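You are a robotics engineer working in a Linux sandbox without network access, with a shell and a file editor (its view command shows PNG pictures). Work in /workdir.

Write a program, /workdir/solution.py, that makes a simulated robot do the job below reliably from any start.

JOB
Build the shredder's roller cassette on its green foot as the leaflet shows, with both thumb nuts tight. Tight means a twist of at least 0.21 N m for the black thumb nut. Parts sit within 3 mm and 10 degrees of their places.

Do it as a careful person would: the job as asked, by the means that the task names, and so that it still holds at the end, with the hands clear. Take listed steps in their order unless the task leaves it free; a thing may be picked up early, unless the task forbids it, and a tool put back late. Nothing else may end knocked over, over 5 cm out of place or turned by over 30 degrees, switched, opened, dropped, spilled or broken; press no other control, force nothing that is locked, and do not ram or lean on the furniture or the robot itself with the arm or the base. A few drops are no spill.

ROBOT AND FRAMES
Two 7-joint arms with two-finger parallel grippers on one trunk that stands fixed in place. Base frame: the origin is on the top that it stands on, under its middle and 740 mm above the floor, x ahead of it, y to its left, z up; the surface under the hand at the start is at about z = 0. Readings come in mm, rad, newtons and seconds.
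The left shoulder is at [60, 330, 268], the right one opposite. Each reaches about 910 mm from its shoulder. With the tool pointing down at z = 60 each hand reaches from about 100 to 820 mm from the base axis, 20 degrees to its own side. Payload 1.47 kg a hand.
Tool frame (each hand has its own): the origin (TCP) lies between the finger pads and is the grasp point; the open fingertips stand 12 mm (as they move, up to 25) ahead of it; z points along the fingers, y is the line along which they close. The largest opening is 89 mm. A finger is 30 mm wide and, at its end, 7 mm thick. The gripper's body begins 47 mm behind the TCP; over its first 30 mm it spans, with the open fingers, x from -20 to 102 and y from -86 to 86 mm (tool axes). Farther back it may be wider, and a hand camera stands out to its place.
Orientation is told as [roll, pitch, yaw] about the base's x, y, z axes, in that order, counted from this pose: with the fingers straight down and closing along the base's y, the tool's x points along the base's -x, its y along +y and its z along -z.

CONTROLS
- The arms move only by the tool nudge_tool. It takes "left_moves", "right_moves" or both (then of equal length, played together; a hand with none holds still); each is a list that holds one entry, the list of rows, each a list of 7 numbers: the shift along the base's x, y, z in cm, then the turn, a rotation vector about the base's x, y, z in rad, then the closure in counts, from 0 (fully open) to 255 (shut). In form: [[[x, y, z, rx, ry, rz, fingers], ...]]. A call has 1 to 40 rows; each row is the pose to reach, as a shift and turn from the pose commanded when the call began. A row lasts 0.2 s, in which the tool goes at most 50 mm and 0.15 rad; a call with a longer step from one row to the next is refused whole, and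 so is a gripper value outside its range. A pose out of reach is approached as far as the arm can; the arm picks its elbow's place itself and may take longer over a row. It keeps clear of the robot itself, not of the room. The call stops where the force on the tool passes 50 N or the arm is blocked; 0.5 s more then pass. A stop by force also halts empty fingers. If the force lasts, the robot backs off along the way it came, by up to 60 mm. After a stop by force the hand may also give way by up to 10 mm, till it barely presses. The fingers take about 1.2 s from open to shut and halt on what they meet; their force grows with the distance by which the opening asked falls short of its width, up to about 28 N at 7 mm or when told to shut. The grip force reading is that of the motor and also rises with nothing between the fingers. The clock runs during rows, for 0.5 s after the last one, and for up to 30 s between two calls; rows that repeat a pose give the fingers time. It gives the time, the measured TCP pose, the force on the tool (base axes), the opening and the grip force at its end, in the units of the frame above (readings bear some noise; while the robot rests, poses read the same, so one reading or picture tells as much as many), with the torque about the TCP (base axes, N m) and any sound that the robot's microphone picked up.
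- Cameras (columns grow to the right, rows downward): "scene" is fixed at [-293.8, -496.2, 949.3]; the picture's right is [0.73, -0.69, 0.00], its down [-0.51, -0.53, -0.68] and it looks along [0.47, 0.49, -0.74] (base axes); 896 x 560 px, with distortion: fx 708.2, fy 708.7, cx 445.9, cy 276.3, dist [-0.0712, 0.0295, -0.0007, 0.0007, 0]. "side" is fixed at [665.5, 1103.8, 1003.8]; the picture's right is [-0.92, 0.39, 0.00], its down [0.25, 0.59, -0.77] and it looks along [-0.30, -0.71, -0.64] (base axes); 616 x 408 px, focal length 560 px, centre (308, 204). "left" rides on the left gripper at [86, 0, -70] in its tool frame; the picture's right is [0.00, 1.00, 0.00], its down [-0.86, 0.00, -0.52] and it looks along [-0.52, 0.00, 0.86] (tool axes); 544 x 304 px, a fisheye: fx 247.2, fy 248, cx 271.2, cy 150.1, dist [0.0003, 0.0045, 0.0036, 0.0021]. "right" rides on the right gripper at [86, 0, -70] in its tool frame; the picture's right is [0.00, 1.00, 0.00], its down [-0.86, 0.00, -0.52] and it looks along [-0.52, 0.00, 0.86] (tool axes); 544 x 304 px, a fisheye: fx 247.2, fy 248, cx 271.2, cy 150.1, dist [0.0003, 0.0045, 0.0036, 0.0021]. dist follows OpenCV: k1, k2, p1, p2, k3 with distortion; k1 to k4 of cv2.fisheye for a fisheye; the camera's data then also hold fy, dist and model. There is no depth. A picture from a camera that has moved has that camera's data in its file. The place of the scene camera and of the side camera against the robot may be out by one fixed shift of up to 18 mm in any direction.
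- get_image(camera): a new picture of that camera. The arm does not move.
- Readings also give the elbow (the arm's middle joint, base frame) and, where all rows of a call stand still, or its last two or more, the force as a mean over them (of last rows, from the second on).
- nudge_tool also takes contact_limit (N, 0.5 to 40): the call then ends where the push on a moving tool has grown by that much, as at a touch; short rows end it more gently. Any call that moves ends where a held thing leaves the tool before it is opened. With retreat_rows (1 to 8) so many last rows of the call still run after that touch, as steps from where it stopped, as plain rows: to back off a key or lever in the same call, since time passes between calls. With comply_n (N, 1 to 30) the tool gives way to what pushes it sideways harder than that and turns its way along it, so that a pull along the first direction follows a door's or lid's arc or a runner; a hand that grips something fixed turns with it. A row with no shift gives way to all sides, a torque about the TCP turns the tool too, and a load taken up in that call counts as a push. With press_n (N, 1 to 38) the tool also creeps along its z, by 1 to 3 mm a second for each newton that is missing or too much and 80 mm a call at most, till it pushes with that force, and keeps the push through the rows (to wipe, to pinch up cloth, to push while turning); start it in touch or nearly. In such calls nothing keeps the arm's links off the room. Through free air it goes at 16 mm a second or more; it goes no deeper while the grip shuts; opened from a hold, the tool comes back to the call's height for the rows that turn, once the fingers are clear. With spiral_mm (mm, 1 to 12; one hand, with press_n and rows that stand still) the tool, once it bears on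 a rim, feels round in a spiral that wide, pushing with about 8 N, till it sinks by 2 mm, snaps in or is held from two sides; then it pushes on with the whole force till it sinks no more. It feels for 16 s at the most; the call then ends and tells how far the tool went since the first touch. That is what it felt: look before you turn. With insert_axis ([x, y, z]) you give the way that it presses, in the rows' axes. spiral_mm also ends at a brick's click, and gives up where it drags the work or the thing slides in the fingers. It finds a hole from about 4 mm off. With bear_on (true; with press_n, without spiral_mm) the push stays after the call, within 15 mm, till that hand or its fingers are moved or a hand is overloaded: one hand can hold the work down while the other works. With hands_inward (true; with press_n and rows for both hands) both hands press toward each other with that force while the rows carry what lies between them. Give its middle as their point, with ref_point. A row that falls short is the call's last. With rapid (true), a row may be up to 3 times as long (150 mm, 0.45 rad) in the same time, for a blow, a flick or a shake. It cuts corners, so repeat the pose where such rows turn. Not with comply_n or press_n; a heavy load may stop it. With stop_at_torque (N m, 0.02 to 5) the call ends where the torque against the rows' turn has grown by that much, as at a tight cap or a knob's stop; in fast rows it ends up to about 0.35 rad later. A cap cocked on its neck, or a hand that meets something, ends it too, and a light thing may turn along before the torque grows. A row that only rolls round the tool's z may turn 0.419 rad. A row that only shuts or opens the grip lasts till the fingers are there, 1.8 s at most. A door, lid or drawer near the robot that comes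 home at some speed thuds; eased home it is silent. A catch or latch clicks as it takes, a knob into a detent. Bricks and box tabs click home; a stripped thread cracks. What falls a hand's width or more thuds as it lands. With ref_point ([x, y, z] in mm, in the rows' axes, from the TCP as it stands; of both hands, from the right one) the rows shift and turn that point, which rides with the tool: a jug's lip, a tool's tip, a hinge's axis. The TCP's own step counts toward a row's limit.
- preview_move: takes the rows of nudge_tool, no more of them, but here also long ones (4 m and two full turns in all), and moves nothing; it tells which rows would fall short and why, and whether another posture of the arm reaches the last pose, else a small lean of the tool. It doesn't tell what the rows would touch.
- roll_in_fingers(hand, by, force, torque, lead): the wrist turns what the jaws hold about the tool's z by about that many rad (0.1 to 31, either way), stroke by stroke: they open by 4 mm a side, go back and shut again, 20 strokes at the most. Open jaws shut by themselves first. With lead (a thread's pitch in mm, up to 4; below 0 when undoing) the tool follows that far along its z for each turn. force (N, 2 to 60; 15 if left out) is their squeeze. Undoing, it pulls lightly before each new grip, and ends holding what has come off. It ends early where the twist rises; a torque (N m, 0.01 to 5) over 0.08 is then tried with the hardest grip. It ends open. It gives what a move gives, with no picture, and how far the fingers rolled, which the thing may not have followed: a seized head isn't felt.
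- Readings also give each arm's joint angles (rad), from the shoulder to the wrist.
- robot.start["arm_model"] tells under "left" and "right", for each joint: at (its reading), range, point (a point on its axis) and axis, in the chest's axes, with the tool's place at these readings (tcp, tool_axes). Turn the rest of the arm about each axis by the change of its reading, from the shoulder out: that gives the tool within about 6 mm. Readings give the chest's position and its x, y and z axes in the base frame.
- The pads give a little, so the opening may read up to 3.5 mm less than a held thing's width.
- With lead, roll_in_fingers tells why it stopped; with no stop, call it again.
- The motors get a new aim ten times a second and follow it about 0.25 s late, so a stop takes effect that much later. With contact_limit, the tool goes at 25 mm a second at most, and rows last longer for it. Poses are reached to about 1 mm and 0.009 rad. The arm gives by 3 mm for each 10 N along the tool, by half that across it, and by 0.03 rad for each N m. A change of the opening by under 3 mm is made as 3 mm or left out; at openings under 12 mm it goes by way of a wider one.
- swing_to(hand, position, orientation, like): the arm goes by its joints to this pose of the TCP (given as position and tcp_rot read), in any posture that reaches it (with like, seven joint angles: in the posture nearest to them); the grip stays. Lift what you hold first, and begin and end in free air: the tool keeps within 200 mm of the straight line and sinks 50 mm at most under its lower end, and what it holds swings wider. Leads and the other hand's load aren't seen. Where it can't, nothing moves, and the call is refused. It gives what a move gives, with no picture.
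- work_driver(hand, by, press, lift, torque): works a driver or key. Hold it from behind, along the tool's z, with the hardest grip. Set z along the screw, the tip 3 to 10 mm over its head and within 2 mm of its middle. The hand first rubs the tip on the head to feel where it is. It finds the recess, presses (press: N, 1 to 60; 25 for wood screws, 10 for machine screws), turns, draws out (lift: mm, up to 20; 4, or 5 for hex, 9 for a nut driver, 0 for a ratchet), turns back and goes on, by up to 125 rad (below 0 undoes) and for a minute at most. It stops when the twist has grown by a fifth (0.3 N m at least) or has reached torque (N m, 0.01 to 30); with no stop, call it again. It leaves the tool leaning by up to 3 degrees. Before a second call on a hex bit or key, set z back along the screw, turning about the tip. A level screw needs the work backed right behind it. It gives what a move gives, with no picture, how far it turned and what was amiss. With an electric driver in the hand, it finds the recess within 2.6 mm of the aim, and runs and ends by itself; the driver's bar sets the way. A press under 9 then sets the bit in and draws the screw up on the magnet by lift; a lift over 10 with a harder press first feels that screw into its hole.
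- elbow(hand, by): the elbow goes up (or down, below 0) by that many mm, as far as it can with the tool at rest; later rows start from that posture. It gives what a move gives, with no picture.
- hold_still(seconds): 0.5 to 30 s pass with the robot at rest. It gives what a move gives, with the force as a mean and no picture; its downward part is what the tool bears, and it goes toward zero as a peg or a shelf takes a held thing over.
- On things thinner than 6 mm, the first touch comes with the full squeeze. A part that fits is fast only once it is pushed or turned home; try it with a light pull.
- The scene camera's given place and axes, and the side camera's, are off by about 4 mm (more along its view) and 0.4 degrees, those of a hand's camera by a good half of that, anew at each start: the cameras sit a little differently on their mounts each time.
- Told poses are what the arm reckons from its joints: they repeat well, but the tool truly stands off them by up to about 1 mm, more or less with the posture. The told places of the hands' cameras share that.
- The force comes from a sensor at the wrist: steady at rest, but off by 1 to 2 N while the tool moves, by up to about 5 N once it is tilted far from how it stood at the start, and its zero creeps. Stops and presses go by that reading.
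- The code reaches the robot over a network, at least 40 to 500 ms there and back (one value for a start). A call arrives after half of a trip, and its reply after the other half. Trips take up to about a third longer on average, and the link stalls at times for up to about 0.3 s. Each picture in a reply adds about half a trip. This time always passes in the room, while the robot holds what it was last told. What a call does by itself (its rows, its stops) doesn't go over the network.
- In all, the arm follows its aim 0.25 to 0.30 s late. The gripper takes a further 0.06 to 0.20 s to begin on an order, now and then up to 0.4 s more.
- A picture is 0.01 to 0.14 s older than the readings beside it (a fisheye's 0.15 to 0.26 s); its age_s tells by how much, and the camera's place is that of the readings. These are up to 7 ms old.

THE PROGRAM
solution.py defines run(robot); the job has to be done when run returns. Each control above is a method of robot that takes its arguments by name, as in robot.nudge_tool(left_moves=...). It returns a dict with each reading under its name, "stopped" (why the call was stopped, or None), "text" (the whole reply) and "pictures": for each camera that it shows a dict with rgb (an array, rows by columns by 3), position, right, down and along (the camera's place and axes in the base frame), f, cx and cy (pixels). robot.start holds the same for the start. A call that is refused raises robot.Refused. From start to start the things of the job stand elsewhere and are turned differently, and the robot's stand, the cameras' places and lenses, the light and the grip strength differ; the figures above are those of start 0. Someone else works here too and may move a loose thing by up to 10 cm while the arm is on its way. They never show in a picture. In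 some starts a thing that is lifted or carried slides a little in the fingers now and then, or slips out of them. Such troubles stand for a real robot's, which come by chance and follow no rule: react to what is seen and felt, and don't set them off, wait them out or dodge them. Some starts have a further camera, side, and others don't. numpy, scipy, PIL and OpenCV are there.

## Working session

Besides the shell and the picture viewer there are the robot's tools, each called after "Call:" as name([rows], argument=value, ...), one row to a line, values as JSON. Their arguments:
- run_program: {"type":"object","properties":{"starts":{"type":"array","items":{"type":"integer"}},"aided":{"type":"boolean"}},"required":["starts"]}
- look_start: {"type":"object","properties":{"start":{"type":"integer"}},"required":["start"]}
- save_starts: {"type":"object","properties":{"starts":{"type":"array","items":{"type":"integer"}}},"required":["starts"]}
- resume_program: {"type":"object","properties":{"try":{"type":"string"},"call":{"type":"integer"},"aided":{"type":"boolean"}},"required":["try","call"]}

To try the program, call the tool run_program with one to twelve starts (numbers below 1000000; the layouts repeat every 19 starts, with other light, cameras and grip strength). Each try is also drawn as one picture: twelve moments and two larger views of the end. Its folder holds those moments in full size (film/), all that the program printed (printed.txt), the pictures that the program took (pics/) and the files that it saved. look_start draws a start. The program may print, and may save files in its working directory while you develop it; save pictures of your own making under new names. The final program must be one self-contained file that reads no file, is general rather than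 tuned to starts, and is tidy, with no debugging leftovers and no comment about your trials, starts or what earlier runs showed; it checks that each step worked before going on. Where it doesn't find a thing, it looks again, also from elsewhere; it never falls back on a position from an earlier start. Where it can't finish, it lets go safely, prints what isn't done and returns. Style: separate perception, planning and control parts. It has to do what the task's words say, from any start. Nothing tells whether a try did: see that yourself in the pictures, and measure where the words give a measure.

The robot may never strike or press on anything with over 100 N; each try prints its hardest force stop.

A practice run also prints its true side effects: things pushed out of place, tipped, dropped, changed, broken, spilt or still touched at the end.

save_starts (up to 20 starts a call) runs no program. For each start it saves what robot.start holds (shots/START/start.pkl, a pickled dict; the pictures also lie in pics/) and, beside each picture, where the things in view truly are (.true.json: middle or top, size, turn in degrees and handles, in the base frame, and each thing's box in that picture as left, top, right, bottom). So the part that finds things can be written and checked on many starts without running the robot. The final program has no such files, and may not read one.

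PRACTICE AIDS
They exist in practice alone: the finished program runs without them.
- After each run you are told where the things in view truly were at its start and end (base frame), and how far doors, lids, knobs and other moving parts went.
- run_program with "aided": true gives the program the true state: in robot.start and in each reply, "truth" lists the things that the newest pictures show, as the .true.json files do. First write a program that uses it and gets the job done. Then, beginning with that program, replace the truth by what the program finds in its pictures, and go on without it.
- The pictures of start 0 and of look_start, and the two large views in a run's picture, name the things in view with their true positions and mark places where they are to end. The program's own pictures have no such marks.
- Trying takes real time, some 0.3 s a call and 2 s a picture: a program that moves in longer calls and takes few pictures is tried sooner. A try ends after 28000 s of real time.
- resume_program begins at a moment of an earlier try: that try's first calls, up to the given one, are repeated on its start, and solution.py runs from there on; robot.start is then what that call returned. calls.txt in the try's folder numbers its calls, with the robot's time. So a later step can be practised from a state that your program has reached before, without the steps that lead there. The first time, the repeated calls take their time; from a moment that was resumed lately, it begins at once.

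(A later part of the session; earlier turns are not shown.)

```bash
cd /workdir && cat src/4_plan.py src/5_control.py
```

```text
# ================================================================== PLANNING

@cache
def hand_points(opening):
    """Points on those faces of the gripper that can meet something below or beside it."""
    points = []
    for corners, half in finger_outline(opening):
        for y, z, _ in border(np.array(corners), 0, lambda side: np.arange(0, 1, 9 / np.linalg.norm(side)))[:, :3]:
            points += [(x, side * y, z) for x in (-half, 0, half) for side in (1, -1)]
    for back, front, half, behind in HAND_BLOCKS:
        face = ground_grid((0, -1), (1.01, 1.01), 0.25)[:, ::2].reshape(-1, 3)
        points += [(back + x * (front - back), y * half, -z) for x, y, _ in face for z in (behind, behind + 50)]
    return np.array(points)


class Load:
    """A part in a hand, and where it sits against that hand."""

    def __init__(self, kind, pose, place):
        self.kind, self.tilt = kind, pose.tilt
        self.ahead, self.aside = heading(pose.yaw + np.array([0, np.pi / 2])) @ (place[:2] - pose[:2])
        self.rise, self.turn = place[2] - pose.z, place[3] - pose.yaw
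        self.shape = to_tool(np.vstack(blocks_of(kind, place)), pose)

    def carry_at(self, tilt):
        """From now on the part is to be carried with the hand at another tilt."""
        points = from_tool(self.shape, Pose(0, 0, 0, 0, tilt))
        self.tilt, self.ahead, self.rise = tilt, points[:, 0].mean(), points[:, 2].min()

    def place(self, poses):
        """The part's place with the hand at one pose, or at many."""
        x, y, z, yaw, _ = np.transpose(poses)
        shift = self.ahead * heading(yaw) + self.aside * heading(yaw + np.pi / 2)
        return np.transpose([x + shift[..., 0], y + shift[..., 1], z + self.rise, yaw + self.turn, 0 * z, 0 * z])


class Room:
    """The free space as it is known now. Whatever has not been seen through counts as solid."""

    AHEAD = heading(deg(np.arange(-60, 61, 4)))
    AMPLE = 60

    def __init__(self, bench, without=None):
        self.origin = bench.grid[0, 0, :2]
        free = [cv2.morphologyEx(level, cv2.MORPH_CLOSE, disc(3)) for level in bench.clear]
        self.free = (np.dstack([cv2.distanceTransform(level, cv2.DIST_L2, 5) for level in free]) - 2) * bench.CELL
        self.tops = np.array([*bench.LEVELS[1:], TALL])
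        _, labels, stats, _ = cv2.connectedComponentsWithStats(bench.clear[0])
        top = bench.grid[labels == 1 + stats[1:, cv2.CC_STAT_AREA].argmax()][::5, :2]
        self.walls = (top @ self.AHEAD.T).max(0)
        self.bodies = STAND + bench.foot_bodies() + [
            body_of(part.kind, part.place) for part in bench.loose + bench.built if part is not without]

    def gaps(self, points):
        """How far each point is from anything that stands on or behind the bench."""
        ground, z = points[..., :2], points[..., 2]
        cells = np.clip(np.rint((ground - self.origin) / Bench.CELL), 0, np.subtract(self.free.shape[:2], 1))
        unknown = np.maximum(self.free[cells[..., 0].astype(int), cells[..., 1].astype(int)], z[..., None] - self.tops)
        gaps = np.minimum(unknown.min(-1), (self.walls - ground @ self.AHEAD.T).min(-1)).clip(max=self.AMPLE)
        low, high = ground.reshape(-1, 2).min(0), ground.reshape(-1, 2).max(0)
        for body in self.bodies:
            if apart(body, np.clip(body[:2], low, high)) < sum(body[3:6]) + self.AMPLE:
                gaps = np.minimum(gaps, np.maximum(box_distance(ground, body) - body.rounding, z - body.top))
        return gaps

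    def clearance(self, poses, shape):
        """The least gap that a shape in the tool frame leaves at these poses."""
        return self.gaps(np.array([from_tool(shape, pose) for pose in poses])).min()

    def bareness(self, kind, places):
        """How wide the bare bench is around what lies under a part at each of these places."""
        flat = places * (1, 1, 0, 1, 0, 0)
        return self.gaps(np.concatenate([outline_of(kind, flat)[:, ::3], flat[:, None, :3]], 1)).min(1)

    def fall_risk(self, load, way):
        """How badly it could end if the load slipped out: worse over other things, and from high up."""
        places = load.place(way)
        height = places[:, 2]
        return np.sum(np.exp(-self.bareness(load.kind, places).clip(0) / (6 + height / 8)) + height / 1000 + 0.03)


def keeps_apart(way, other):
    """Whether a hand on this way stays well away from the other arm, or at least comes no nearer."""
    gaps = [np.linalg.norm(from_tool(HAND_BALLS, pose)[:, None] - other.balls, axis=2).min() for pose in way]
    return min(gaps) > min(ARMS_APART, gaps[0] - 3)


# ------------------------------------------------------------------ ways

def polar(base, point):
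    x, y = np.subtract(point[:2], base)
    return np.arctan2(y, x), np.hypot(x, y)


def eased(length):
    """Shares of a way of this many full steps, with a soft start and a soft end."""
    count = int(np.ceil(length)) + 2
    speeds = np.minimum(np.minimum(np.arange(1, count + 1), np.arange(count, 0, -1)), 3)
    return (np.cumsum(speeds) / speeds.sum())[:, None]


def line(start, goal, turn_step=TURN_STEP):
    change = np.subtract(goal, start)
    length = max(np.linalg.norm(change[:3]) / STEP, np.linalg.norm(change[3:]) / turn_step)
    return start + change * eased(length) if length > 0.02 else np.array([goal])


def arc(base, start, goal, bulge=0):
    """The way from one pose to another around the arm's own base, swinging that far outward."""
    first, last = (np.array([*polar(base, pose), *pose[2:]]) for pose in (start, goal))
    change = last - first
    length = np.linalg.norm([change[0] * (max(first[1], last[1]) + max(bulge, 0)),
                             abs(change[1]) + 3 * abs(bulge), change[2]])
    shares = eased(max(length / STEP, np.linalg.norm(change[3:]) / TURN_STEP))
    steps = first + change * shares
    return np.c_[base + (steps[:, 1:2] + bulge * np.sin(np.pi * shares)) * heading(steps[:, 0]), steps[:, 2:]]


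def backed(pose, distance):
    return Pose(*from_tool(np.array([0, 0, -distance]), pose), *pose[3:])


def raised(pose, z):
    """The pose drawn back along the fingers, or more steeply, until the TCP is at least that high."""
    rise = max(0, z - pose.z)
    return backed(pose, min(rise / np.cos(pose.tilt), 65 / max(abs(np.sin(pose.tilt)), 0.01)))._replace(z=pose.z + rise)


def lifted(arm):
    """The pose in which the load is off what it lay on, and above the loose parts."""
    return raised(arm.pose, max(OVER_PARTS - arm.load.rise, arm.pose.z + 15))


def route(room, arm, goal):
    """The way to a pose: back along the fingers, across as low as is free, and down again."""
    start = arm.pose
    ends = [raised(pose, CARRY_Z) for pose in (start, goal)]
    for height in (CARRY_Z, 240, TALL + 45):
        first, last = (pose._replace(z=max(pose.z, height)) for pose in ends)
        across = arc(arm.base, first, last)
        if room.clearance(across, arm.shape) > 12:
            break
    legs = [(start, ends[0]), (ends[0], first), None, (last, ends[1]), (ends[1], goal)]
    return np.vstack([line(*leg) if leg else across for leg in legs if not leg or apart(*leg, 3) > 2])


def bare_spots(room, arm, yaw=None):
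    """Poses with the load just above bare bench, at this yaw or with the wrist as it is; and how bare."""
    start = arm.pose
    spots = [arm.wound(Pose(*arm.base + radius * heading(bearing), OVER_PARTS - arm.load.rise,
                            start.yaw + bearing - polar(arm.base, start)[0] if yaw is None else yaw, arm.load.tilt))
             for bearing, radius in product(deg(np.arange(-100, 101, 5)), range(260, 640, 25))]
    return [(spot, bare) for spot, bare in zip(spots, room.bareness(arm.load.kind, arm.load.place(spots)))
            if bare > 10 and arm.strain(spot) < np.inf]


def hauls(room, arm, endings):
    """Ways for the load through one of the endings; first those that keep it low and over bare bench.

    An ending is a cost, a spot and the way on from that spot.
    """
    start = lifted(arm)
    endings = sorted(endings, key=lambda ending: ending[0] + apart(ending[1], start) / 150)[:30]
    options = []
    for (cost, spot, onward), bulge in product(endings, (0, -45, 45, -90, 90)):
        across = arc(arm.base, start, spot, bulge)
        if max(arm.strain(Pose(*pose)) for pose in across[::3]) < arm.strain(start) + 3:
            options.append((cost + room.fall_risk(arm.load, across), across, onward))
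    margin = min(6, room.clearance([start], arm.shape) - 1)
    low = (np.vstack([line(arm.pose, start), across, onward])
           for _, across, onward in sorted(options, key=lambda option: option[0])[:60]
           if room.clearance([*across, *onward[:-3]], arm.shape) > margin)
    goals = (Pose(*onward[-1]) for _, _, onward in endings)
    high = (route(room, arm, goal) for goal in goals if room.clearance([goal], arm.shape) > 6)
    return chain(islice(low, 8), islice(high, 8))


def ways_to_pins(room, arm, goal):
    """Ways for a load to a pose over the pins: low up to the foot, then up and across."""
    endings = []
    for spot, _ in bare_spots(room, arm, goal.yaw) + [(lifted(arm), 0)]:
        if apart(spot, goal) < 240:
            above = spot._replace(z=goal.z)
            onward = np.vstack([line(spot, above), line(above, goal)])
            endings.append((room.fall_risk(arm.load, onward), spot, onward))
    return hauls(room, arm, endings)


def ways_to_bench(room, arm):
    """Ways for a load to a spot in the open, where an upright hand can take it again."""
    endings, height = [], lifted(arm).z
    for spot, bare in bare_spots(room, arm):
        above = spot._replace(z=max(spot.z, height))
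        cost = (room.AMPLE - bare) / 12 + arm.strain(spot._replace(tilt=0)) + arm.strain(spot)
        cost += max(0, 330 - apart(arm.base, spot)) / 40
        endings.append((cost, above, line(above, spot)))
    return hauls(room, arm, endings)


# ------------------------------------------------------------------ grasps and seats

# A grasp: the hand's pose, the opening with which it comes down, and the tilt at which it has to
# put the part on the bench again; None if it holds the part squarely and can seat it.
Grasp = namedtuple("Grasp", "arm pose opening down_at cost")


def grasp_pose(kind, place, yaw, tilt=0, offset=0):
    """The pose with the part that far along the tool's x and the fingers' lower corner just clear."""
    tips = Pose(*place[:2] + offset * heading(yaw), place[2] + kind.waist + 1.5 + 15 * abs(np.sin(tilt)), yaw, tilt)
    return backed(tips, fingertip(kind.width))


def flat_choices(arm, part):
    """Costs, poses and tilts for putting down, for gripping a part that lies flat."""
    kind, tilts = part.kind, (-0.22, 0.22, -0.44, 0.44)
    if kind.length:
        turns, ways = deg([90, 270]), list(product((0, *tilts), range(-80, 81, 10)))
    else:
        turns = deg(np.arange(0, 360, 20 if kind is GEAR else 15))
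        ways = [(0, 0), (0, -8), (0, 8)] + [(tilt, -8 * np.sign(tilt)) for tilt in tilts]
    for turn, (tilt, offset) in product(turns, ways):
        pose = arm.wound(grasp_pose(kind, part.place, part.place[3] + turn, tilt, offset))
        if not tilt and (abs(offset) < 65 if kind.length else not offset):
            yield abs(offset) / 20 + abs(pose.yaw - arm.seat_yaw) / 3, pose, None
        else:
            yield abs(offset) / 20 + 4 * abs(tilt) + 6, pose, tilt


def righting_choices(arm, part):
    """The same for a part that leans, is tipped over or lies on something: tilting the hand rights it."""
    kind, turn = part.kind, turn_of(part.place)
    along = turn[:2, 1 if kind.length else 2]
    floor = blocks_of(kind, part.place)[..., 2].min()
    yaws = [yaw for yaw in polar((0, 0), along)[0] + deg(np.arange(0, 360, 15))
            if abs(along @ heading(yaw + np.pi / 2)) < 0.16]
    slides = range(-75, 76, 25) if kind.length else [0]
    for yaw, tilt, slide, shift, depth in product(yaws, np.arange(-0.6, 0.9, 0.2), slides, range(-8, 9, 4), (6, 2)):
        middle = part.place[:3] + turn @ (0, slide, (kind.waist + kind.height) / 2)
        tips = Pose(*middle[:2] + shift * heading(yaw), max(middle[2] - depth, floor + 1.5 + 15 * abs(np.sin(tilt))), yaw, tilt)
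        aside, _, ahead = to_tool(middle, tips)
        if abs(aside) < 11 and ahead < 1.5:
            pitch = wrap(np.arctan2(turn[:2, 2] @ heading(yaw), turn[2, 2]), np.pi * (1 + bool(kind.waist)))
            down_at = np.clip(tilt - pitch, *TILT_RANGE)
            cost = 12 * abs(pitch + down_at - tilt) + abs(tilt) + abs(down_at) + (abs(aside) + 2 * ahead + abs(slide)) / 10
            yield cost, arm.wound(backed(tips, fingertip(kind.width))), down_at


def best_grasp(room, arm, part, like=None):
    """The best way for this arm to take a part without touching anything else, or None."""
    choices = [(cost + arm.strain(pose) + (3 * abs(pose.yaw - like.yaw) + 10 * abs(pose.tilt - like.tilt) if like else 0),
                pose, down_at) for cost, pose, down_at in (flat_choices if part.flat else righting_choices)(arm, part)]
    found = []
    for cost, pose, down_at in sorted(choices, key=lambda choice: choice[0]):
        if cost + 1 > min([grasp.cost for grasp in found], default=80):
            break
        for spare in (16, 9, 5):
            opening = round(part.kind.width + spare)
            clearance = room.clearance([pose, backed(pose, 70)][:1 + bool(pose.tilt)], hand_points(opening))
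            if clearance > 1.5:
                found.append(Grasp(arm, pose, opening, down_at, cost + 12 / clearance + 16 / spare))
                break
    return min(found, key=lambda grasp: grasp.cost, default=None)


def pose_over(arm, seat, z):
    """The upright pose that holds the load in line with its seat, its underside at this height."""
    load, place, yaw = arm.load, seat_place(arm.foot, seat), arm.seat_yaw
    if load.kind.hexagon or load.kind.length:
        yaw += wrap(place[3] - load.turn - yaw, np.pi if load.kind.length else np.pi / 3)
    return Pose(*np.array([*place[:2], z]) - load.place(Pose(0, 0, 0, yaw, 0))[:3], yaw, 0)


def leaning_poses(arm, tips, outward, lean, opening):
    """The two poses with the fingertips at a point and the hand leaning in a direction."""
    return [arm.wound(backed(Pose(*tips, *way), fingertip(opening)))
            for way in ((outward, lean), (outward + np.pi, -lean))]


def pressing_poses(arm, seat, place):
    """Poses that push the high end of a jammed bar level: astride its post, and leaning away from the pins."""
    outward = arm.foot[3] + np.copysign(np.pi / 2, heading(arm.foot[3]) @ place[4:])
    top = max(place[2] - 8, seat.z - 2) + seat.kind.height
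    tips = [*arm.foot[:2] + (POST_Y - 10) * heading(outward), top + 8.5]
    return leaning_poses(arm, tips, outward, 0.6, ASTRIDE)


def rubbing_poses(arm, seat, place):
    """Poses that rest the fingertips on the rim of a round part, from either side of the row of pins."""
    reach, top = max(25, seat.kind.width / 2 + 6), place[2] + seat.kind.height - 4
    return [pose for outward in arm.foot[3] + np.array([0, np.pi])
            for pose in leaning_poses(arm, [*place[:2] + reach * heading(outward), top], outward, 0.3, 0)]


# ================================================================== CONTROL

class Mishap(Exception):
    """A step did not work out; the job looks anew and tries again."""


class Link:
    """The robot, together with its newest readings."""

    def __init__(self, robot):
        self.robot = robot
        self.reading = robot.start

    def call(self, control, **arguments):
        """Moves the robot and tells why it stopped early, if it did."""
        try:
            self.reading = getattr(self.robot, control)(**arguments)
        except self.robot.Refused as refusal:
            raise Mishap(f"the robot refused a move ({refusal})") from refusal
        return self.reading["stopped"]


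class Arm:
    """One arm with its gripper and its hand camera."""

    def __init__(self, link, side):
        self.link, self.side = link, side
        self.sign = 1 if side == "left" else -1
        self.base = np.array(BASES[side])
        self.opening = FULL_OPENING
        self.mount = np.zeros(6)
        self.wood = None
        self.foot = None
        self.load = None
        self.parked = False
        self.failed_grasps = []

    def read(self, name):
        return np.array(self.link.reading[f"{self.side}_{name}"], float)

    @property
    def pose(self):
        """The measured pose, with the yaw counted on through full turns as the wrist has them."""
        position, (_, tilt, yaw) = self.read("position"), self.read("tcp_rot")
        wrist = self.middle_yaw(position) + self.sign * self.read("joint angles")[6]
        return Pose(*position, wrist + wrap(yaw - wrist), tilt)

    @property
    def shape(self):
        """Points on the hand and its load, in the tool frame."""
        points = hand_points(round(max(self.opening, self.read("opening").item())))
        return np.vstack([points, self.load.shape]) if self.load else points

    @property
    def balls(self):
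        """The middles of balls that cover the whole arm."""
        hand, elbow = from_tool(HAND_BALLS, self.pose), self.read("elbow")
        return np.vstack([hand, np.linspace([*self.base, SHOULDER_Z], elbow, 6), np.linspace(elbow, hand[-1], 7)])

    @property
    def seat_yaw(self):
        """The yaw at which the fingers close across the row of pins."""
        return self.wound(Pose(*self.foot[:3], self.foot[3] + self.sign * np.pi / 2, 0)).yaw

    @property
    def underside(self):
        return self.pose.z + self.load.rise

    def middle_yaw(self, point):
        """The yaw over this point with the wrist in the middle of its range."""
        return polar(self.base, point)[0] + self.sign * np.pi

    def wound(self, pose):
        """The same pose with its yaw counted within the wrist's range."""
        middle = self.middle_yaw(pose)
        return pose._replace(yaw=middle + wrap(pose.yaw - middle))

    def lookout(self, bearing, radius, z, tilt):
        """A pose around the arm's base with the camera on the outer side."""
        return Pose(*self.base + radius * heading(bearing), z, bearing + self.sign * np.pi, tilt)

    def strain(self, pose):
        """How awkward a pose is for this arm; infinite where it is surely out of reach."""
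        twist = abs(pose.yaw - self.middle_yaw(pose))
        radius = apart(self.base, backed(pose, WRIST_LENGTH))
        if twist > deg(155) or not 215 < radius < 690:
            return np.inf
        crowding = max(0, 330 - apart(self.base * (1, -1), pose)) / 10
        stretch = max(0, 240 - radius) / 20 + max(0, radius - 560) / 30
        failures = sum(2 + np.cos(pose.yaw - old.yaw) for old in self.failed_grasps
                       if apart(pose, old) < 20 and abs(pose.tilt - old.tilt) < 0.1)
        return (twist / 2) ** 4 / 2 + crowding + stretch + 2 * failures

    def picture(self, data):
        picture = Picture(data).remounted(self.mount)
        picture.hide_hand(self.pose, self.read("opening"))
        if self.wood is None:
            self.wood = picture.wood_tone()
        picture.sort_colours(self.wood)
        return picture

    def look(self):
        return self.picture(self.link.robot.get_image(camera=self.side)["pictures"][self.side])

    def rows(self, poses, origin=None):
        """The rows that lead through these poses, from the measured pose or from a given one."""
        poses = np.array(poses)
        position, turn = self.read("position"), Rotation.from_euler("xyz", self.read("tcp_rot"))
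        if origin is not None:
            position, turn = origin[:3], Rotation.from_euler("yz", origin[[4, 3]])
        turns = (Rotation.from_euler("yz", poses[:, [4, 3]]) * turn.inv()).as_rotvec()
        for before, after in zip(turns, turns[1:]):
            if before @ after < 0 and np.linalg.norm(before) > 2:
                after *= 1 - 2 * np.pi / np.linalg.norm(after)
        return self.with_fingers(np.c_[(poses[:, :3] - position) / 10, turns])

    def with_fingers(self, moves):
        closure = np.clip((FULL_OPENING - self.opening) / 0.349, 0, 255)
        return {f"{self.side}_moves": [[[*map(float, move), float(closure)] for move in moves]]}

    def can_follow(self, poses):
        sparse = np.array(poses)[::-(len(poses) // 20 + 1)][::-1]
        return "would fall short" not in self.link.robot.preview_move(**self.rows(sparse))["text"]

    def follow(self, poses, **guards):
        """Goes through the poses and tells why it stopped early, if it did."""
        self.parked = False
        for first in range(0, len(poses), 40):
            rows = self.rows(poses[first:first + 40], poses[first - 1] if first else None)
            stopped = self.link.call("nudge_tool", **rows, **guards)
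            if stopped:
                return stopped
        return None

    def travel(self, poses):
        """Goes through free air, and makes sure of having arrived."""
        stopped = self.follow(np.vstack([poses, poses[-1:]]))
        if stopped or apart(self.pose, poses[-1], 3) > 6 or abs(wrap(self.pose.yaw - poses[-1][3])) > 0.1:
            raise Mishap(f"the {self.side} hand did not get where it was sent ({stopped})")

    def settle(self, goal):
        """Closes in on a pose near by until the readings agree with it."""
        for _ in range(4):
            if apart(self.pose, goal) < 0.6 and abs(self.pose.z - goal.z) < 1 and abs(self.pose.yaw - goal.yaw) < 0.012:
                return
            self.travel(line(self.pose, goal) if apart(self.pose, goal, 3) > 8 or abs(self.pose.yaw - goal.yaw) > 0.1
                        else np.array([goal]))

    def feel_to(self, goal, limit=TOUCH, slow_at=()):
        """Goes straight to a pose, slowest near the given heights; tells whether something stopped it."""
        start, length, gone = self.pose, apart(self.pose, goal, 3), [0]
        while gone[-1] < length:
            z = start.z + (goal.z - start.z) * gone[-1] / length
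            gone.append(min(length, gone[-1] + (1.5 if any(-5 < z - level < 6 for level in slow_at) else 4)))
        poses = start + np.outer(gone[1:] + [length], np.subtract(goal, start) / max(length, 1e-6))
        stopped = self.follow(poses, contact_limit=limit)
        if stopped and self.load and not self.holds(self.load.kind):
            raise Mishap(f"the {self.load.kind.name} left the fingers")
        return stopped is not None

    def fingers(self, opening):
        self.opening = opening
        self.link.call("nudge_tool", **self.with_fingers([np.zeros(6)]))

    def holds(self, kind):
        return abs(self.read("opening") - kind.width + 1) < 4

    def let_go(self, spare):
        self.load = None
        self.fingers(min(FULL_OPENING, self.read("opening") + spare))

    def feel_for_hole(self):
        """Lets the load, which bears on its pin, feel round in a spiral until it sinks."""
        self.link.call("nudge_tool", **self.with_fingers([np.zeros(6)] * 2), press_n=5, spiral_mm=4)
        note("  spiral", self.underside, self.read("contact_force"))  #D

    def rub(self, direction):
        """Wipes the fingertips lightly to and fro over what they touch."""
        shifts = 0.35 * np.sin(np.linspace(0, 2.5 * np.pi, 21)[1:])
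        self.link.call("nudge_tool", **self.with_fingers([(*shift * direction, 0, 0, 0, 0) for shift in shifts]), press_n=4)
        note("  rubbed", np.array(self.pose), self.read("contact_force"))  #D

    def twist(self, angle, step, **guards):
        """Turns the hand clockwise about the upright; tells whether the torque stopped it."""
        angles = np.linspace(0, angle, int(np.ceil(abs(angle) / step)) + 1)[1:]
        stopped = self.link.call("nudge_tool", **self.with_fingers([(0, 0, 0, 0, 0, -turn) for turn in angles]), **guards)
        if stopped and "torque" not in stopped:
            raise Mishap(stopped)
        return stopped is not None
```

```bash
cd /workdir && cat src/6_job.py
```

```text
# ================================================================== THE JOB

class Job:
    """Looks over the bench, then brings one part after the other to its seat."""

    def __init__(self, robot):
        self.link = Link(robot)
        self.arms = [Arm(self.link, side) for side in BASES]
        self.active = self.arms[0]
        self.bench = Bench()
        scene = Picture(robot.start["pictures"]["scene"])
        scene.sort_colours(scene.wood_tone())
        self.bench.note_wood(scene, doubt=30)
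        for arm in self.arms:
            self.bench.note_wood(arm.picture(robot.start["pictures"][arm.side]))

    # ---------------------------------------------------------------- getting about

    def other(self, arm):
        return self.arms[arm is self.arms[0]]

    def can_go(self, arm, way):
        return keeps_apart(way, self.other(arm)) and arm.can_follow(way)

    def go(self, arm, goal):
        way = route(Room(self.bench), arm, goal)
        if not keeps_apart(way, self.other(arm)):
            raise Mishap(f"the other arm is in the way of the {arm.side} hand")
        arm.travel(way)

    def try_going(self, arm, goal, margin=30):
        """Goes to a pose high above the bench unless that is out of reach or near a wall; tells which."""
        room = Room(self.bench)
        way = route(room, arm, goal)
        high = way[way[:, 2] > goal.z - 15]
        if room.clearance(high[len(high) // 3:], arm.shape) < margin or not self.can_go(arm, way):
            return False
        arm.travel(way)
        return True

    def carry(self, arm, ways):
        """Follows the first of these ways that the arm can."""
        for way in ways:
            if self.can_go(arm, way):
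                note("  carry", len(way), way[len(way) // 3, 2])  #D
                return arm.travel(way)
        raise Mishap(f"there is no way for the {arm.load.kind.name}")

    def park(self, arm):
        """Moves a hand as far to its own side as the room allows."""
        for bearing, radius in product(deg(np.arange(55, -45, -12)), (380, 290)):
            arm.parked = arm.parked or self.try_going(arm, arm.lookout(arm.sign * bearing, radius, 400, 0.1))
        note("  parked", arm.side, arm.parked, np.array(arm.pose[:2]))  #D

    def hand_over_to(self, arm):
        if not self.other(arm).parked:
            self.active = self.other(arm)
            self.park(self.active)
        self.active = arm

    # ---------------------------------------------------------------- looking

    def look(self, arm):
        picture = arm.look()
        self.bench.note_wood(picture)
        self.bench.note_parts(picture)
        return picture

    def survey(self, arm, radius):
        """Pictures of the bench from around this arm's base, outward first and then inward."""
        for bearing, tilt in [*product((-20, 15, 50), [0.65]), *product((50, 15, -20, -55), [0.1]), (-55, 0.65)]:
            self.hand_over_to(arm)
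            if self.try_going(arm, arm.lookout(arm.sign * deg(bearing), radius, 345, tilt)):
                yield self.look(arm)

    def look_around(self, arm, spot):
        """Pictures that look down on a spot from both sides of it."""
        bearing, radius = polar(arm.base, spot)
        for side in (-0.15, 0.15):
            for z, nearer in product((260, 345), (0, 70, 140)):
                if self.try_going(arm, arm.lookout(bearing + side, np.clip(radius, 290, 560) - nearer, z, 0.1)):
                    yield self.look(arm)
                    break

    def circle(self, arm, spot):
        """Close pictures of a spot with the wrist at several yaws."""
        self.hand_over_to(arm)
        bearing, radius = polar(arm.base, spot)
        above = arm.base + max(radius, 200) * heading(bearing)
        return [arm.look() for twist in deg([60, 130, 200, 270])
                if self.try_going(arm, Pose(*above, CARRY_Z + 10, bearing + arm.sign * twist, 0), margin=10)]

    def examine(self, kind, spots):
        """Looks closely at one spot after the other until one shows a stray part; tells whether one did."""
        for spot in spots[:4]:
            arm = min(self.arms, key=lambda arm: abs(apart(arm.base, spot) - 380) - 150 * (arm is self.active))
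            pictures = self.circle(arm, spot)
            if len(pictures) > 1 and self.bench.note_stray(pictures, kind, spot):
                note("  STRAY", kind.name, self.bench.loose[-1].place)  #D
                return True
        return False

    def track_down(self, kind, spot):
        """Finds a part that was missed, lost or let go near a spot, however it lies now."""
        self.bench.loose = [part for part in self.bench.loose if part.kind is not kind or apart(part.place, spot) > 40]
        known = list(self.bench.loose)
        pictures = list(self.look_around(self.active, spot))
        newcomers = [part for part in self.bench.loose if not any(
            old.kind is part.kind and apart(old.place, part.place) < 14 for old in known)]
        self.bench.loose = [part for part in self.bench.loose if part not in newcomers]
        spots = self.bench.suspects(pictures, kind) if pictures else []
        spots += [self.bench.foot] * (apart(spot, self.bench.foot) < 220)
        self.examine(kind, sorted(spots, key=lambda near: apart(near, spot) + 100 * (near is self.bench.foot)))

    def gauge(self, arm):
        """Measures the foot, and this hand's camera against it, with the wrist at several yaws."""
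        foot, pictures = self.bench.foot, []
        for twist in (200, 130, 60, 270):
            self.go(arm, Pose(*foot[:2], CARRY_Z + 10, polar(arm.base, foot)[0] + arm.sign * deg(twist), 0))
            pictures.append(arm.look())
        arm.foot, arm.mount, agreement = calibrate(pictures, foot)
        note("gauge", arm.side, arm.foot[:2], np.degrees(arm.foot[3]), arm.mount, agreement)  #D
        if agreement < 0.5:
            raise Mishap("the foot could not be measured")
        self.bench.note_foot(arm.foot)
        for picture in pictures:
            self.bench.note_wood(picture.remounted(arm.mount))
            self.bench.note_parts(picture.remounted(arm.mount))

    def get_to_know(self):
        feet = []
        for arm in self.arms:
            for radius in (400, 320, 480):
                feet += [foot for foot in map(find_foot, self.survey(arm, radius)) if foot is not None]
                if feet:
                    break
            else:
                raise Mishap("the foot was not found")
            if self.bench.foot is None:
                self.bench.note_foot(min(feet, key=lambda foot: sum(apart(foot, other) for other in feet)))
            self.gauge(arm)
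        note("KNOWN", [(p.kind.name, *p.place[:2].round().astype(int).tolist(), p.sightings) for p in self.bench.loose])  #D

    def search_for(self, kind):
        """Looks over the bench again, each time from other places, until such a part shows."""
        for radius, arm in product((380, 290, 490), (self.active, self.other(self.active))):
            pictures = list(self.survey(arm, radius))
            self.bench.loose = [part for part in self.bench.loose if part.kind is not kind or part.sightings > 1]
            if self.bench.sure_of(kind) or pictures and self.examine(kind, self.bench.suspects(pictures, kind)):
                return
        if not self.examine(kind, [self.bench.foot]):
            raise Mishap(f"no {kind.name} was found")

    # ---------------------------------------------------------------- taking a part

    def choose(self, kind):
        """A part of this kind and a grasp for it that its arm can really get to."""
        if not self.bench.sure_of(kind):
            self.search_for(kind)
        rooms = [(part, Room(self.bench, without=part)) for part in self.bench.sure_of(kind)]
        for _ in range(12):
            options = [(grasp.cost + 1.5 * (arm is not self.active) + 100 * part.flat, part, grasp)
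                       for (part, room), arm in product(rooms, self.arms) if (grasp := best_grasp(room, arm, part))]
            if not options:
                break
            _, part, grasp = min(options, key=lambda option: option[0])
            self.hand_over_to(grasp.arm)
            if self.can_go(grasp.arm, [*route(Room(self.bench), grasp.arm, backed(grasp.pose, HOVER)), grasp.pose]):
                return part, grasp
            grasp.arm.failed_grasps.append(grasp.pose)
            note("  unreachable", grasp.arm.side, np.array(grasp.pose))  #D
        raise Mishap(f"no {kind.name} can be reached")

    def close_in(self, part, grasp):
        """Goes above a part and measures it there; gives the part and the grasp as they are now."""
        arm, kind = grasp.arm, part.kind
        arm.opening = grasp.opening
        for _ in range(3):
            self.go(arm, backed(grasp.pose, HOVER))
            if not part.flat:
                return part, grasp
            picture = self.look(arm)
            seen = [near for near in self.bench.loose if near.kind is kind and near.flat and apart(near.place, part.place) < 25]
            place = fit_on_bench(picture, kind, seen[0].place)[0] if seen else None
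            if place is None:
                self.bench.loose = [other for other in self.bench.loose if other not in seen]
                raise Mishap(f"the {kind.name} is no longer where it was")
            part, aimed = seen[0], grasp.pose
            part.place = place
            grasp = best_grasp(Room(self.bench, without=part), arm, part, like=aimed)
            if grasp is None:
                raise Mishap(f"there is no room around the {kind.name}")
            note("  closer", place, np.array(grasp.pose), grasp.opening, grasp.cost)  #D
            if apart(grasp.pose, aimed) < 12 and abs(grasp.pose.yaw - aimed.yaw) < 0.4:
                return part, grasp
        raise Mishap(f"the {kind.name} could not be measured")

    def grip(self, grasp, kind, place):
        """Comes down on a part and grips it."""
        arm = grasp.arm
        arm.opening = grasp.opening
        arm.travel(line(arm.pose, backed(grasp.pose, 35)))
        arm.settle(backed(grasp.pose, 35))
        arm.feel_to(grasp.pose)
        if arm.pose.z > grasp.pose.z + 2.5:
            raise Mishap(f"the fingers did not get down to the {kind.name}")
        arm.fingers(kind.width - 10)
        note("  grip", arm.read("opening"), arm.read("gripper_force"), np.subtract(arm.pose, grasp.pose))  #D
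        if not arm.holds(kind):
            raise Mishap(f"the fingers missed the {kind.name}")
        arm.load = Load(kind, arm.pose, place)
        arm.load.aside = 0

    def set_down(self, arm):
        """Puts the load on a free stretch of the bench."""
        self.carry(arm, ways_to_bench(Room(self.bench), arm))
        arm.feel_to(arm.pose._replace(z=-arm.load.rise - 3), 4)
        self.bench.loose.append(Part(arm.load.kind, arm.load.place(arm.pose) * (1, 1, 0, 1, 0, 0), 300, 2))
        arm.let_go(12)
        arm.travel(line(arm.pose, backed(arm.pose, 35)))

    def take(self, kind):
        """Gets a part of this kind squarely into a hand, by way of a free spot if it lies awkwardly."""
        for _ in range(6):
            part, grasp = self.choose(kind)
            try:
                part, grasp = self.close_in(part, grasp)
                self.grip(grasp, kind, part.place)
            except Mishap:
                grasp.arm.failed_grasps.append(grasp.pose)
                raise
            self.bench.loose.remove(part)
            if grasp.down_at is None:
                return grasp.arm
            if not part.flat:
                note("  righting", np.array(grasp.pose), grasp.down_at, grasp.cost)  #D
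                grasp.arm.load.carry_at(grasp.down_at)
            self.set_down(grasp.arm)
            if not part.flat:
                self.track_down(kind, self.bench.loose[-1].place)
        raise Mishap(f"the {kind.name} could not be taken squarely")

    # ---------------------------------------------------------------- seating a part

    def measure_load(self, arm):
        """Measures where the load sits in the fingers; gives the height of its underside."""
        kind, pose = arm.load.kind, arm.pose
        place = fit_in_hand(arm.look(), kind, arm.load.place(pose), pose.yaw) if arm.holds(kind) else None
        if place is None:
            raise Mishap(f"the {kind.name} is no longer in the hand as it was")
        arm.load = Load(kind, pose, place)
        return place[2]

    def thread_on(self, arm, seat):
        """Carries the load to its pins and threads it on."""
        top = POST_TOP if seat.kind.length or seat.kind is NUT else SHAFT_TOP
        self.carry(arm, ways_to_pins(Room(self.bench), arm, pose_over(arm, seat, POST_TOP + 12)))
        for _ in range(3):
            self.measure_load(arm)
            arm.settle(pose_over(arm, seat, POST_TOP + 5))
            if not arm.feel_to(pose_over(arm, seat, top - 9), TOUCH / 2, slow_at=[top - arm.load.rise]):
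                return
            note("  at top", arm.underside)  #D
            if arm.underside > top - 5:
                arm.feel_for_hole()
            if arm.underside < top - 16 or arm.underside < top - 4 and self.measure_load(arm) < top - 4:
                return
            arm.travel(line(arm.pose, pose_over(arm, seat, POST_TOP + 12)))
        raise Mishap(f"the {seat.kind.name} does not go onto its pins")

    def lead_down(self, arm, seat):
        """Takes the load down its pins as far as the hand can go. The cover would jam if let go early."""
        goal = arm.pose._replace(z=max(seat.z + 1 - arm.load.rise, LOWEST_OVER_PINS))
        if arm.pose.z > goal.z and arm.feel_to(goal, slow_at=[HEXAGON_TOP - arm.load.rise]) and seat.kind is COVER:
            arm.feel_for_hole()
        note("  lowered", arm.underside, np.subtract(arm.pose, goal))  #D

    def inspect(self, arm, seat):
        """Looks for a part in this seat or above it, and gives its place. A bar is viewed across the row."""
        yaw = arm.foot[3] + np.pi if seat.kind.length else arm.seat_yaw
        self.go(arm, arm.wound(Pose(*seat_place(arm.foot, seat)[:2], CARRY_Z + 10, yaw, 0)))
        return fit_on_pins(self.look(arm), arm.foot, seat)

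    def grip_on_pins(self, arm, seat, place):
        pose = grasp_pose(seat.kind, place, arm.seat_yaw)
        self.grip(Grasp(arm, pose, round(seat.kind.width + 12), None, 0), seat.kind, place)

    def touch(self, poses_for, opening, limit):
        """Brings the fingertips of either hand down on the work at one of several poses; gives that arm."""
        room = Room(self.bench)
        options = [(arm.strain(pose) + 1.5 * (arm is not self.active), arm, pose) for arm in self.arms
                   for pose in poses_for(arm) if room.clearance([pose], hand_points(opening)) > 0]
        for _, arm, pose in sorted(options, key=lambda option: option[0]):
            self.hand_over_to(arm)
            above = pose._replace(z=pose.z + 28)
            if self.can_go(arm, [*route(room, arm, above), pose]):
                arm.opening = opening
                self.go(arm, above)
                arm.settle(above)
                arm.feel_to(pose, limit)
                note("  touched", arm.side, np.array(pose), np.subtract(arm.pose, pose), arm.read("contact_force"))  #D
                return arm
        raise Mishap("the part that hangs on the pins cannot be reached")

    def help_down(self, seat, place, turn):
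        """Helps a part that hangs above its seat.

        A bar has jammed askew and is pressed level. A round part is gripped and turned or felt into
        place; too far down for that, as a gear on its mate's teeth is, it is rubbed round in its play.
        """
        arm = self.active
        if seat.kind.length:
            arm = self.touch(partial(pressing_poses, seat=seat, place=place), ASTRIDE, 2 * TOUCH)
        elif grasp_pose(seat.kind, place, 0).z < LOWEST_OVER_PINS:
            arm = self.touch(partial(rubbing_poses, seat=seat, place=place), 0, TOUCH / 2)
            arm.rub(np.sign(turn) * heading(arm.pose.yaw + np.pi / 2))
        else:
            self.grip_on_pins(arm, seat, place)
            return arm.twist(turn, 0.05) if seat.kind.hexagon else arm.feel_for_hole()
        arm.travel(line(arm.pose, arm.pose._replace(z=arm.pose.z + 20)))
        arm.travel(line(arm.pose, raised(arm.pose, CARRY_Z)))
        arm.opening = FULL_OPENING

    def work_down(self, seat):
        """Lets the load down, and helps it on for as long as it is seen to hang above its seat."""
        for turn in deg([7, -14, 21, -28, 35, -42, 50, -25]):
            arm = self.active
            if arm.load:
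                self.lead_down(arm, seat)
                arm.let_go(8)
            place = self.inspect(arm, seat)
            if place is None:
                raise Mishap(f"the {seat.kind.name} is not on its pins")
            if place[2] < seat.z + SEATED:
                return
            note("HANGS", place[2] - seat.z)  #D
            self.help_down(seat, place, turn)
        raise Mishap(f"the {seat.kind.name} does not go down to its seat")

    def wind_back(self, arm, seat, angle):
        """Lets go of the nut, turns the wrist to this angle before the middle of its range and grips again."""
        stud = seat_place(arm.foot, seat)
        arm.let_go(10)
        goal = Pose(*stud[:2], max(arm.pose.z, seat.z + 4 + fingertip(NUT.width)), arm.middle_yaw(stud) + angle, 0)
        arm.travel(line(arm.pose, arm.pose._replace(yaw=goal.yaw), turn_step=0.38))
        arm.settle(goal)
        unloaded = arm.read("torque")[2]
        arm.fingers(0)
        if not arm.holds(NUT):
            raise Mishap("the thumb nut left its stud")
        return unloaded

    def screw_down(self, arm, seat):
        """Runs the held nut down its stud, stroke by stroke, until it meets the end plate."""
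        arm.fingers(0)
        for _ in range(16):
            home = arm.twist(arm.pose.yaw - arm.middle_yaw(arm.pose) + STROKE / 2, 0.2, press_n=3, stop_at_torque=0.1)
            note("  stroke", home, arm.pose.z)  #D
            if home:
                return
            self.wind_back(arm, seat, STROKE / 2)
        raise Mishap("the thumb nut does not run down")

    def tighten(self, arm, seat):
        """Turns the nut on slowly until the wrist feels the twist. It aims high, and lower if the pads slip."""
        for aim in TIGHT + np.array([0.09, 0.06, 0.04, 0.04, 0.03, 0.03, 0.02, 0.02, 0.01, 0.01]):
            unloaded = self.wind_back(arm, seat, 1)
            reached = arm.twist(1.9, 0.05, stop_at_torque=max(0.05, float(aim + unloaded - arm.read("torque")[2])))
            note("  twist", aim, reached, unloaded, arm.read("gripper_force"))  #D
            if reached:
                break
        arm.let_go(10)
        place = self.inspect(arm, seat)
        if not reached or place is None or place[2] > seat.z + SEATED:
            raise Mishap("the thumb nut is not tight on the end plate")
        print(f"A thumb nut is tightened to {aim:.2f} N m.")

    # ---------------------------------------------------------------- the whole

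    def come_clear(self, arm):
        """Lifts the hand clear. What it holds stays on the pins if it is on them, or else goes on the bench."""
        if arm.load and arm.holds(arm.load.kind):
            if not self.bench.is_taken(np.array(arm.pose)):
                self.set_down(arm)
            elif arm.underside > SHAFT_TOP - 2:
                arm.travel(line(arm.pose, raised(arm.pose, POST_TOP + 14 - arm.load.rise)))
                self.set_down(arm)
        arm.let_go(10)
        arm.travel(line(arm.pose, raised(arm.pose, CARRY_Z)))

    def take_stock(self, arm, seat):
        """After a mishap: looks at where it happened, and gives the place of a part on the seat's pins, if any."""
        spot = arm.pose
        self.come_clear(arm)
        place = self.inspect(arm, seat) if apart(spot, arm.foot) < 150 else None
        if place is None:
            self.track_down(seat.kind, spot)
        return place

    def fill(self, seat):
        """Brings a part to this seat, again and again if need be, until it is seen to sit there."""
        for attempt in range(8):
            note("STEP", seat.kind.name, seat.y, seat.z, self.link.reading["time"])  #D
            try:
                place = self.take_stock(self.active, seat) if attempt else None
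                if place is None:
                    self.thread_on(self.take(seat.kind), seat)
                elif seat.kind is NUT:
                    self.grip_on_pins(self.active, seat, place)
                if seat.kind is NUT:
                    self.screw_down(self.active, seat)
                    self.tighten(self.active, seat)
                else:
                    self.work_down(seat)
                self.bench.built.append(Part(seat.kind, seat_place(self.active.foot, seat)))
                return
            except Mishap as mishap:
                print(f"Trying again, as {mishap}.")
        raise Mishap(f"the {seat.kind.name} could not be seated")

    def build(self):
        self.get_to_know()
        for seat in leaflet():
            self.fill(seat)

    def stand_down(self):
        """Leaves both hands empty and clear of the work."""
        for step in (self.come_clear, self.park):
            try:
                step(self.active)
            except Mishap as mishap:
                print(f"The {self.active.side} hand may not be clear, as {mishap}.")


def run(robot):
    job = Job(robot)
    try:
        job.build()
        print("The cassette is built and both thumb nuts are tight.")
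    except Mishap as mishap:
        missing = [seat.kind.name for seat in leaflet()[len(job.bench.built):]]
        print(f"Not done, as {mishap}. Still to be fitted: {', '.join(missing)}.")
    job.stand_down()
```

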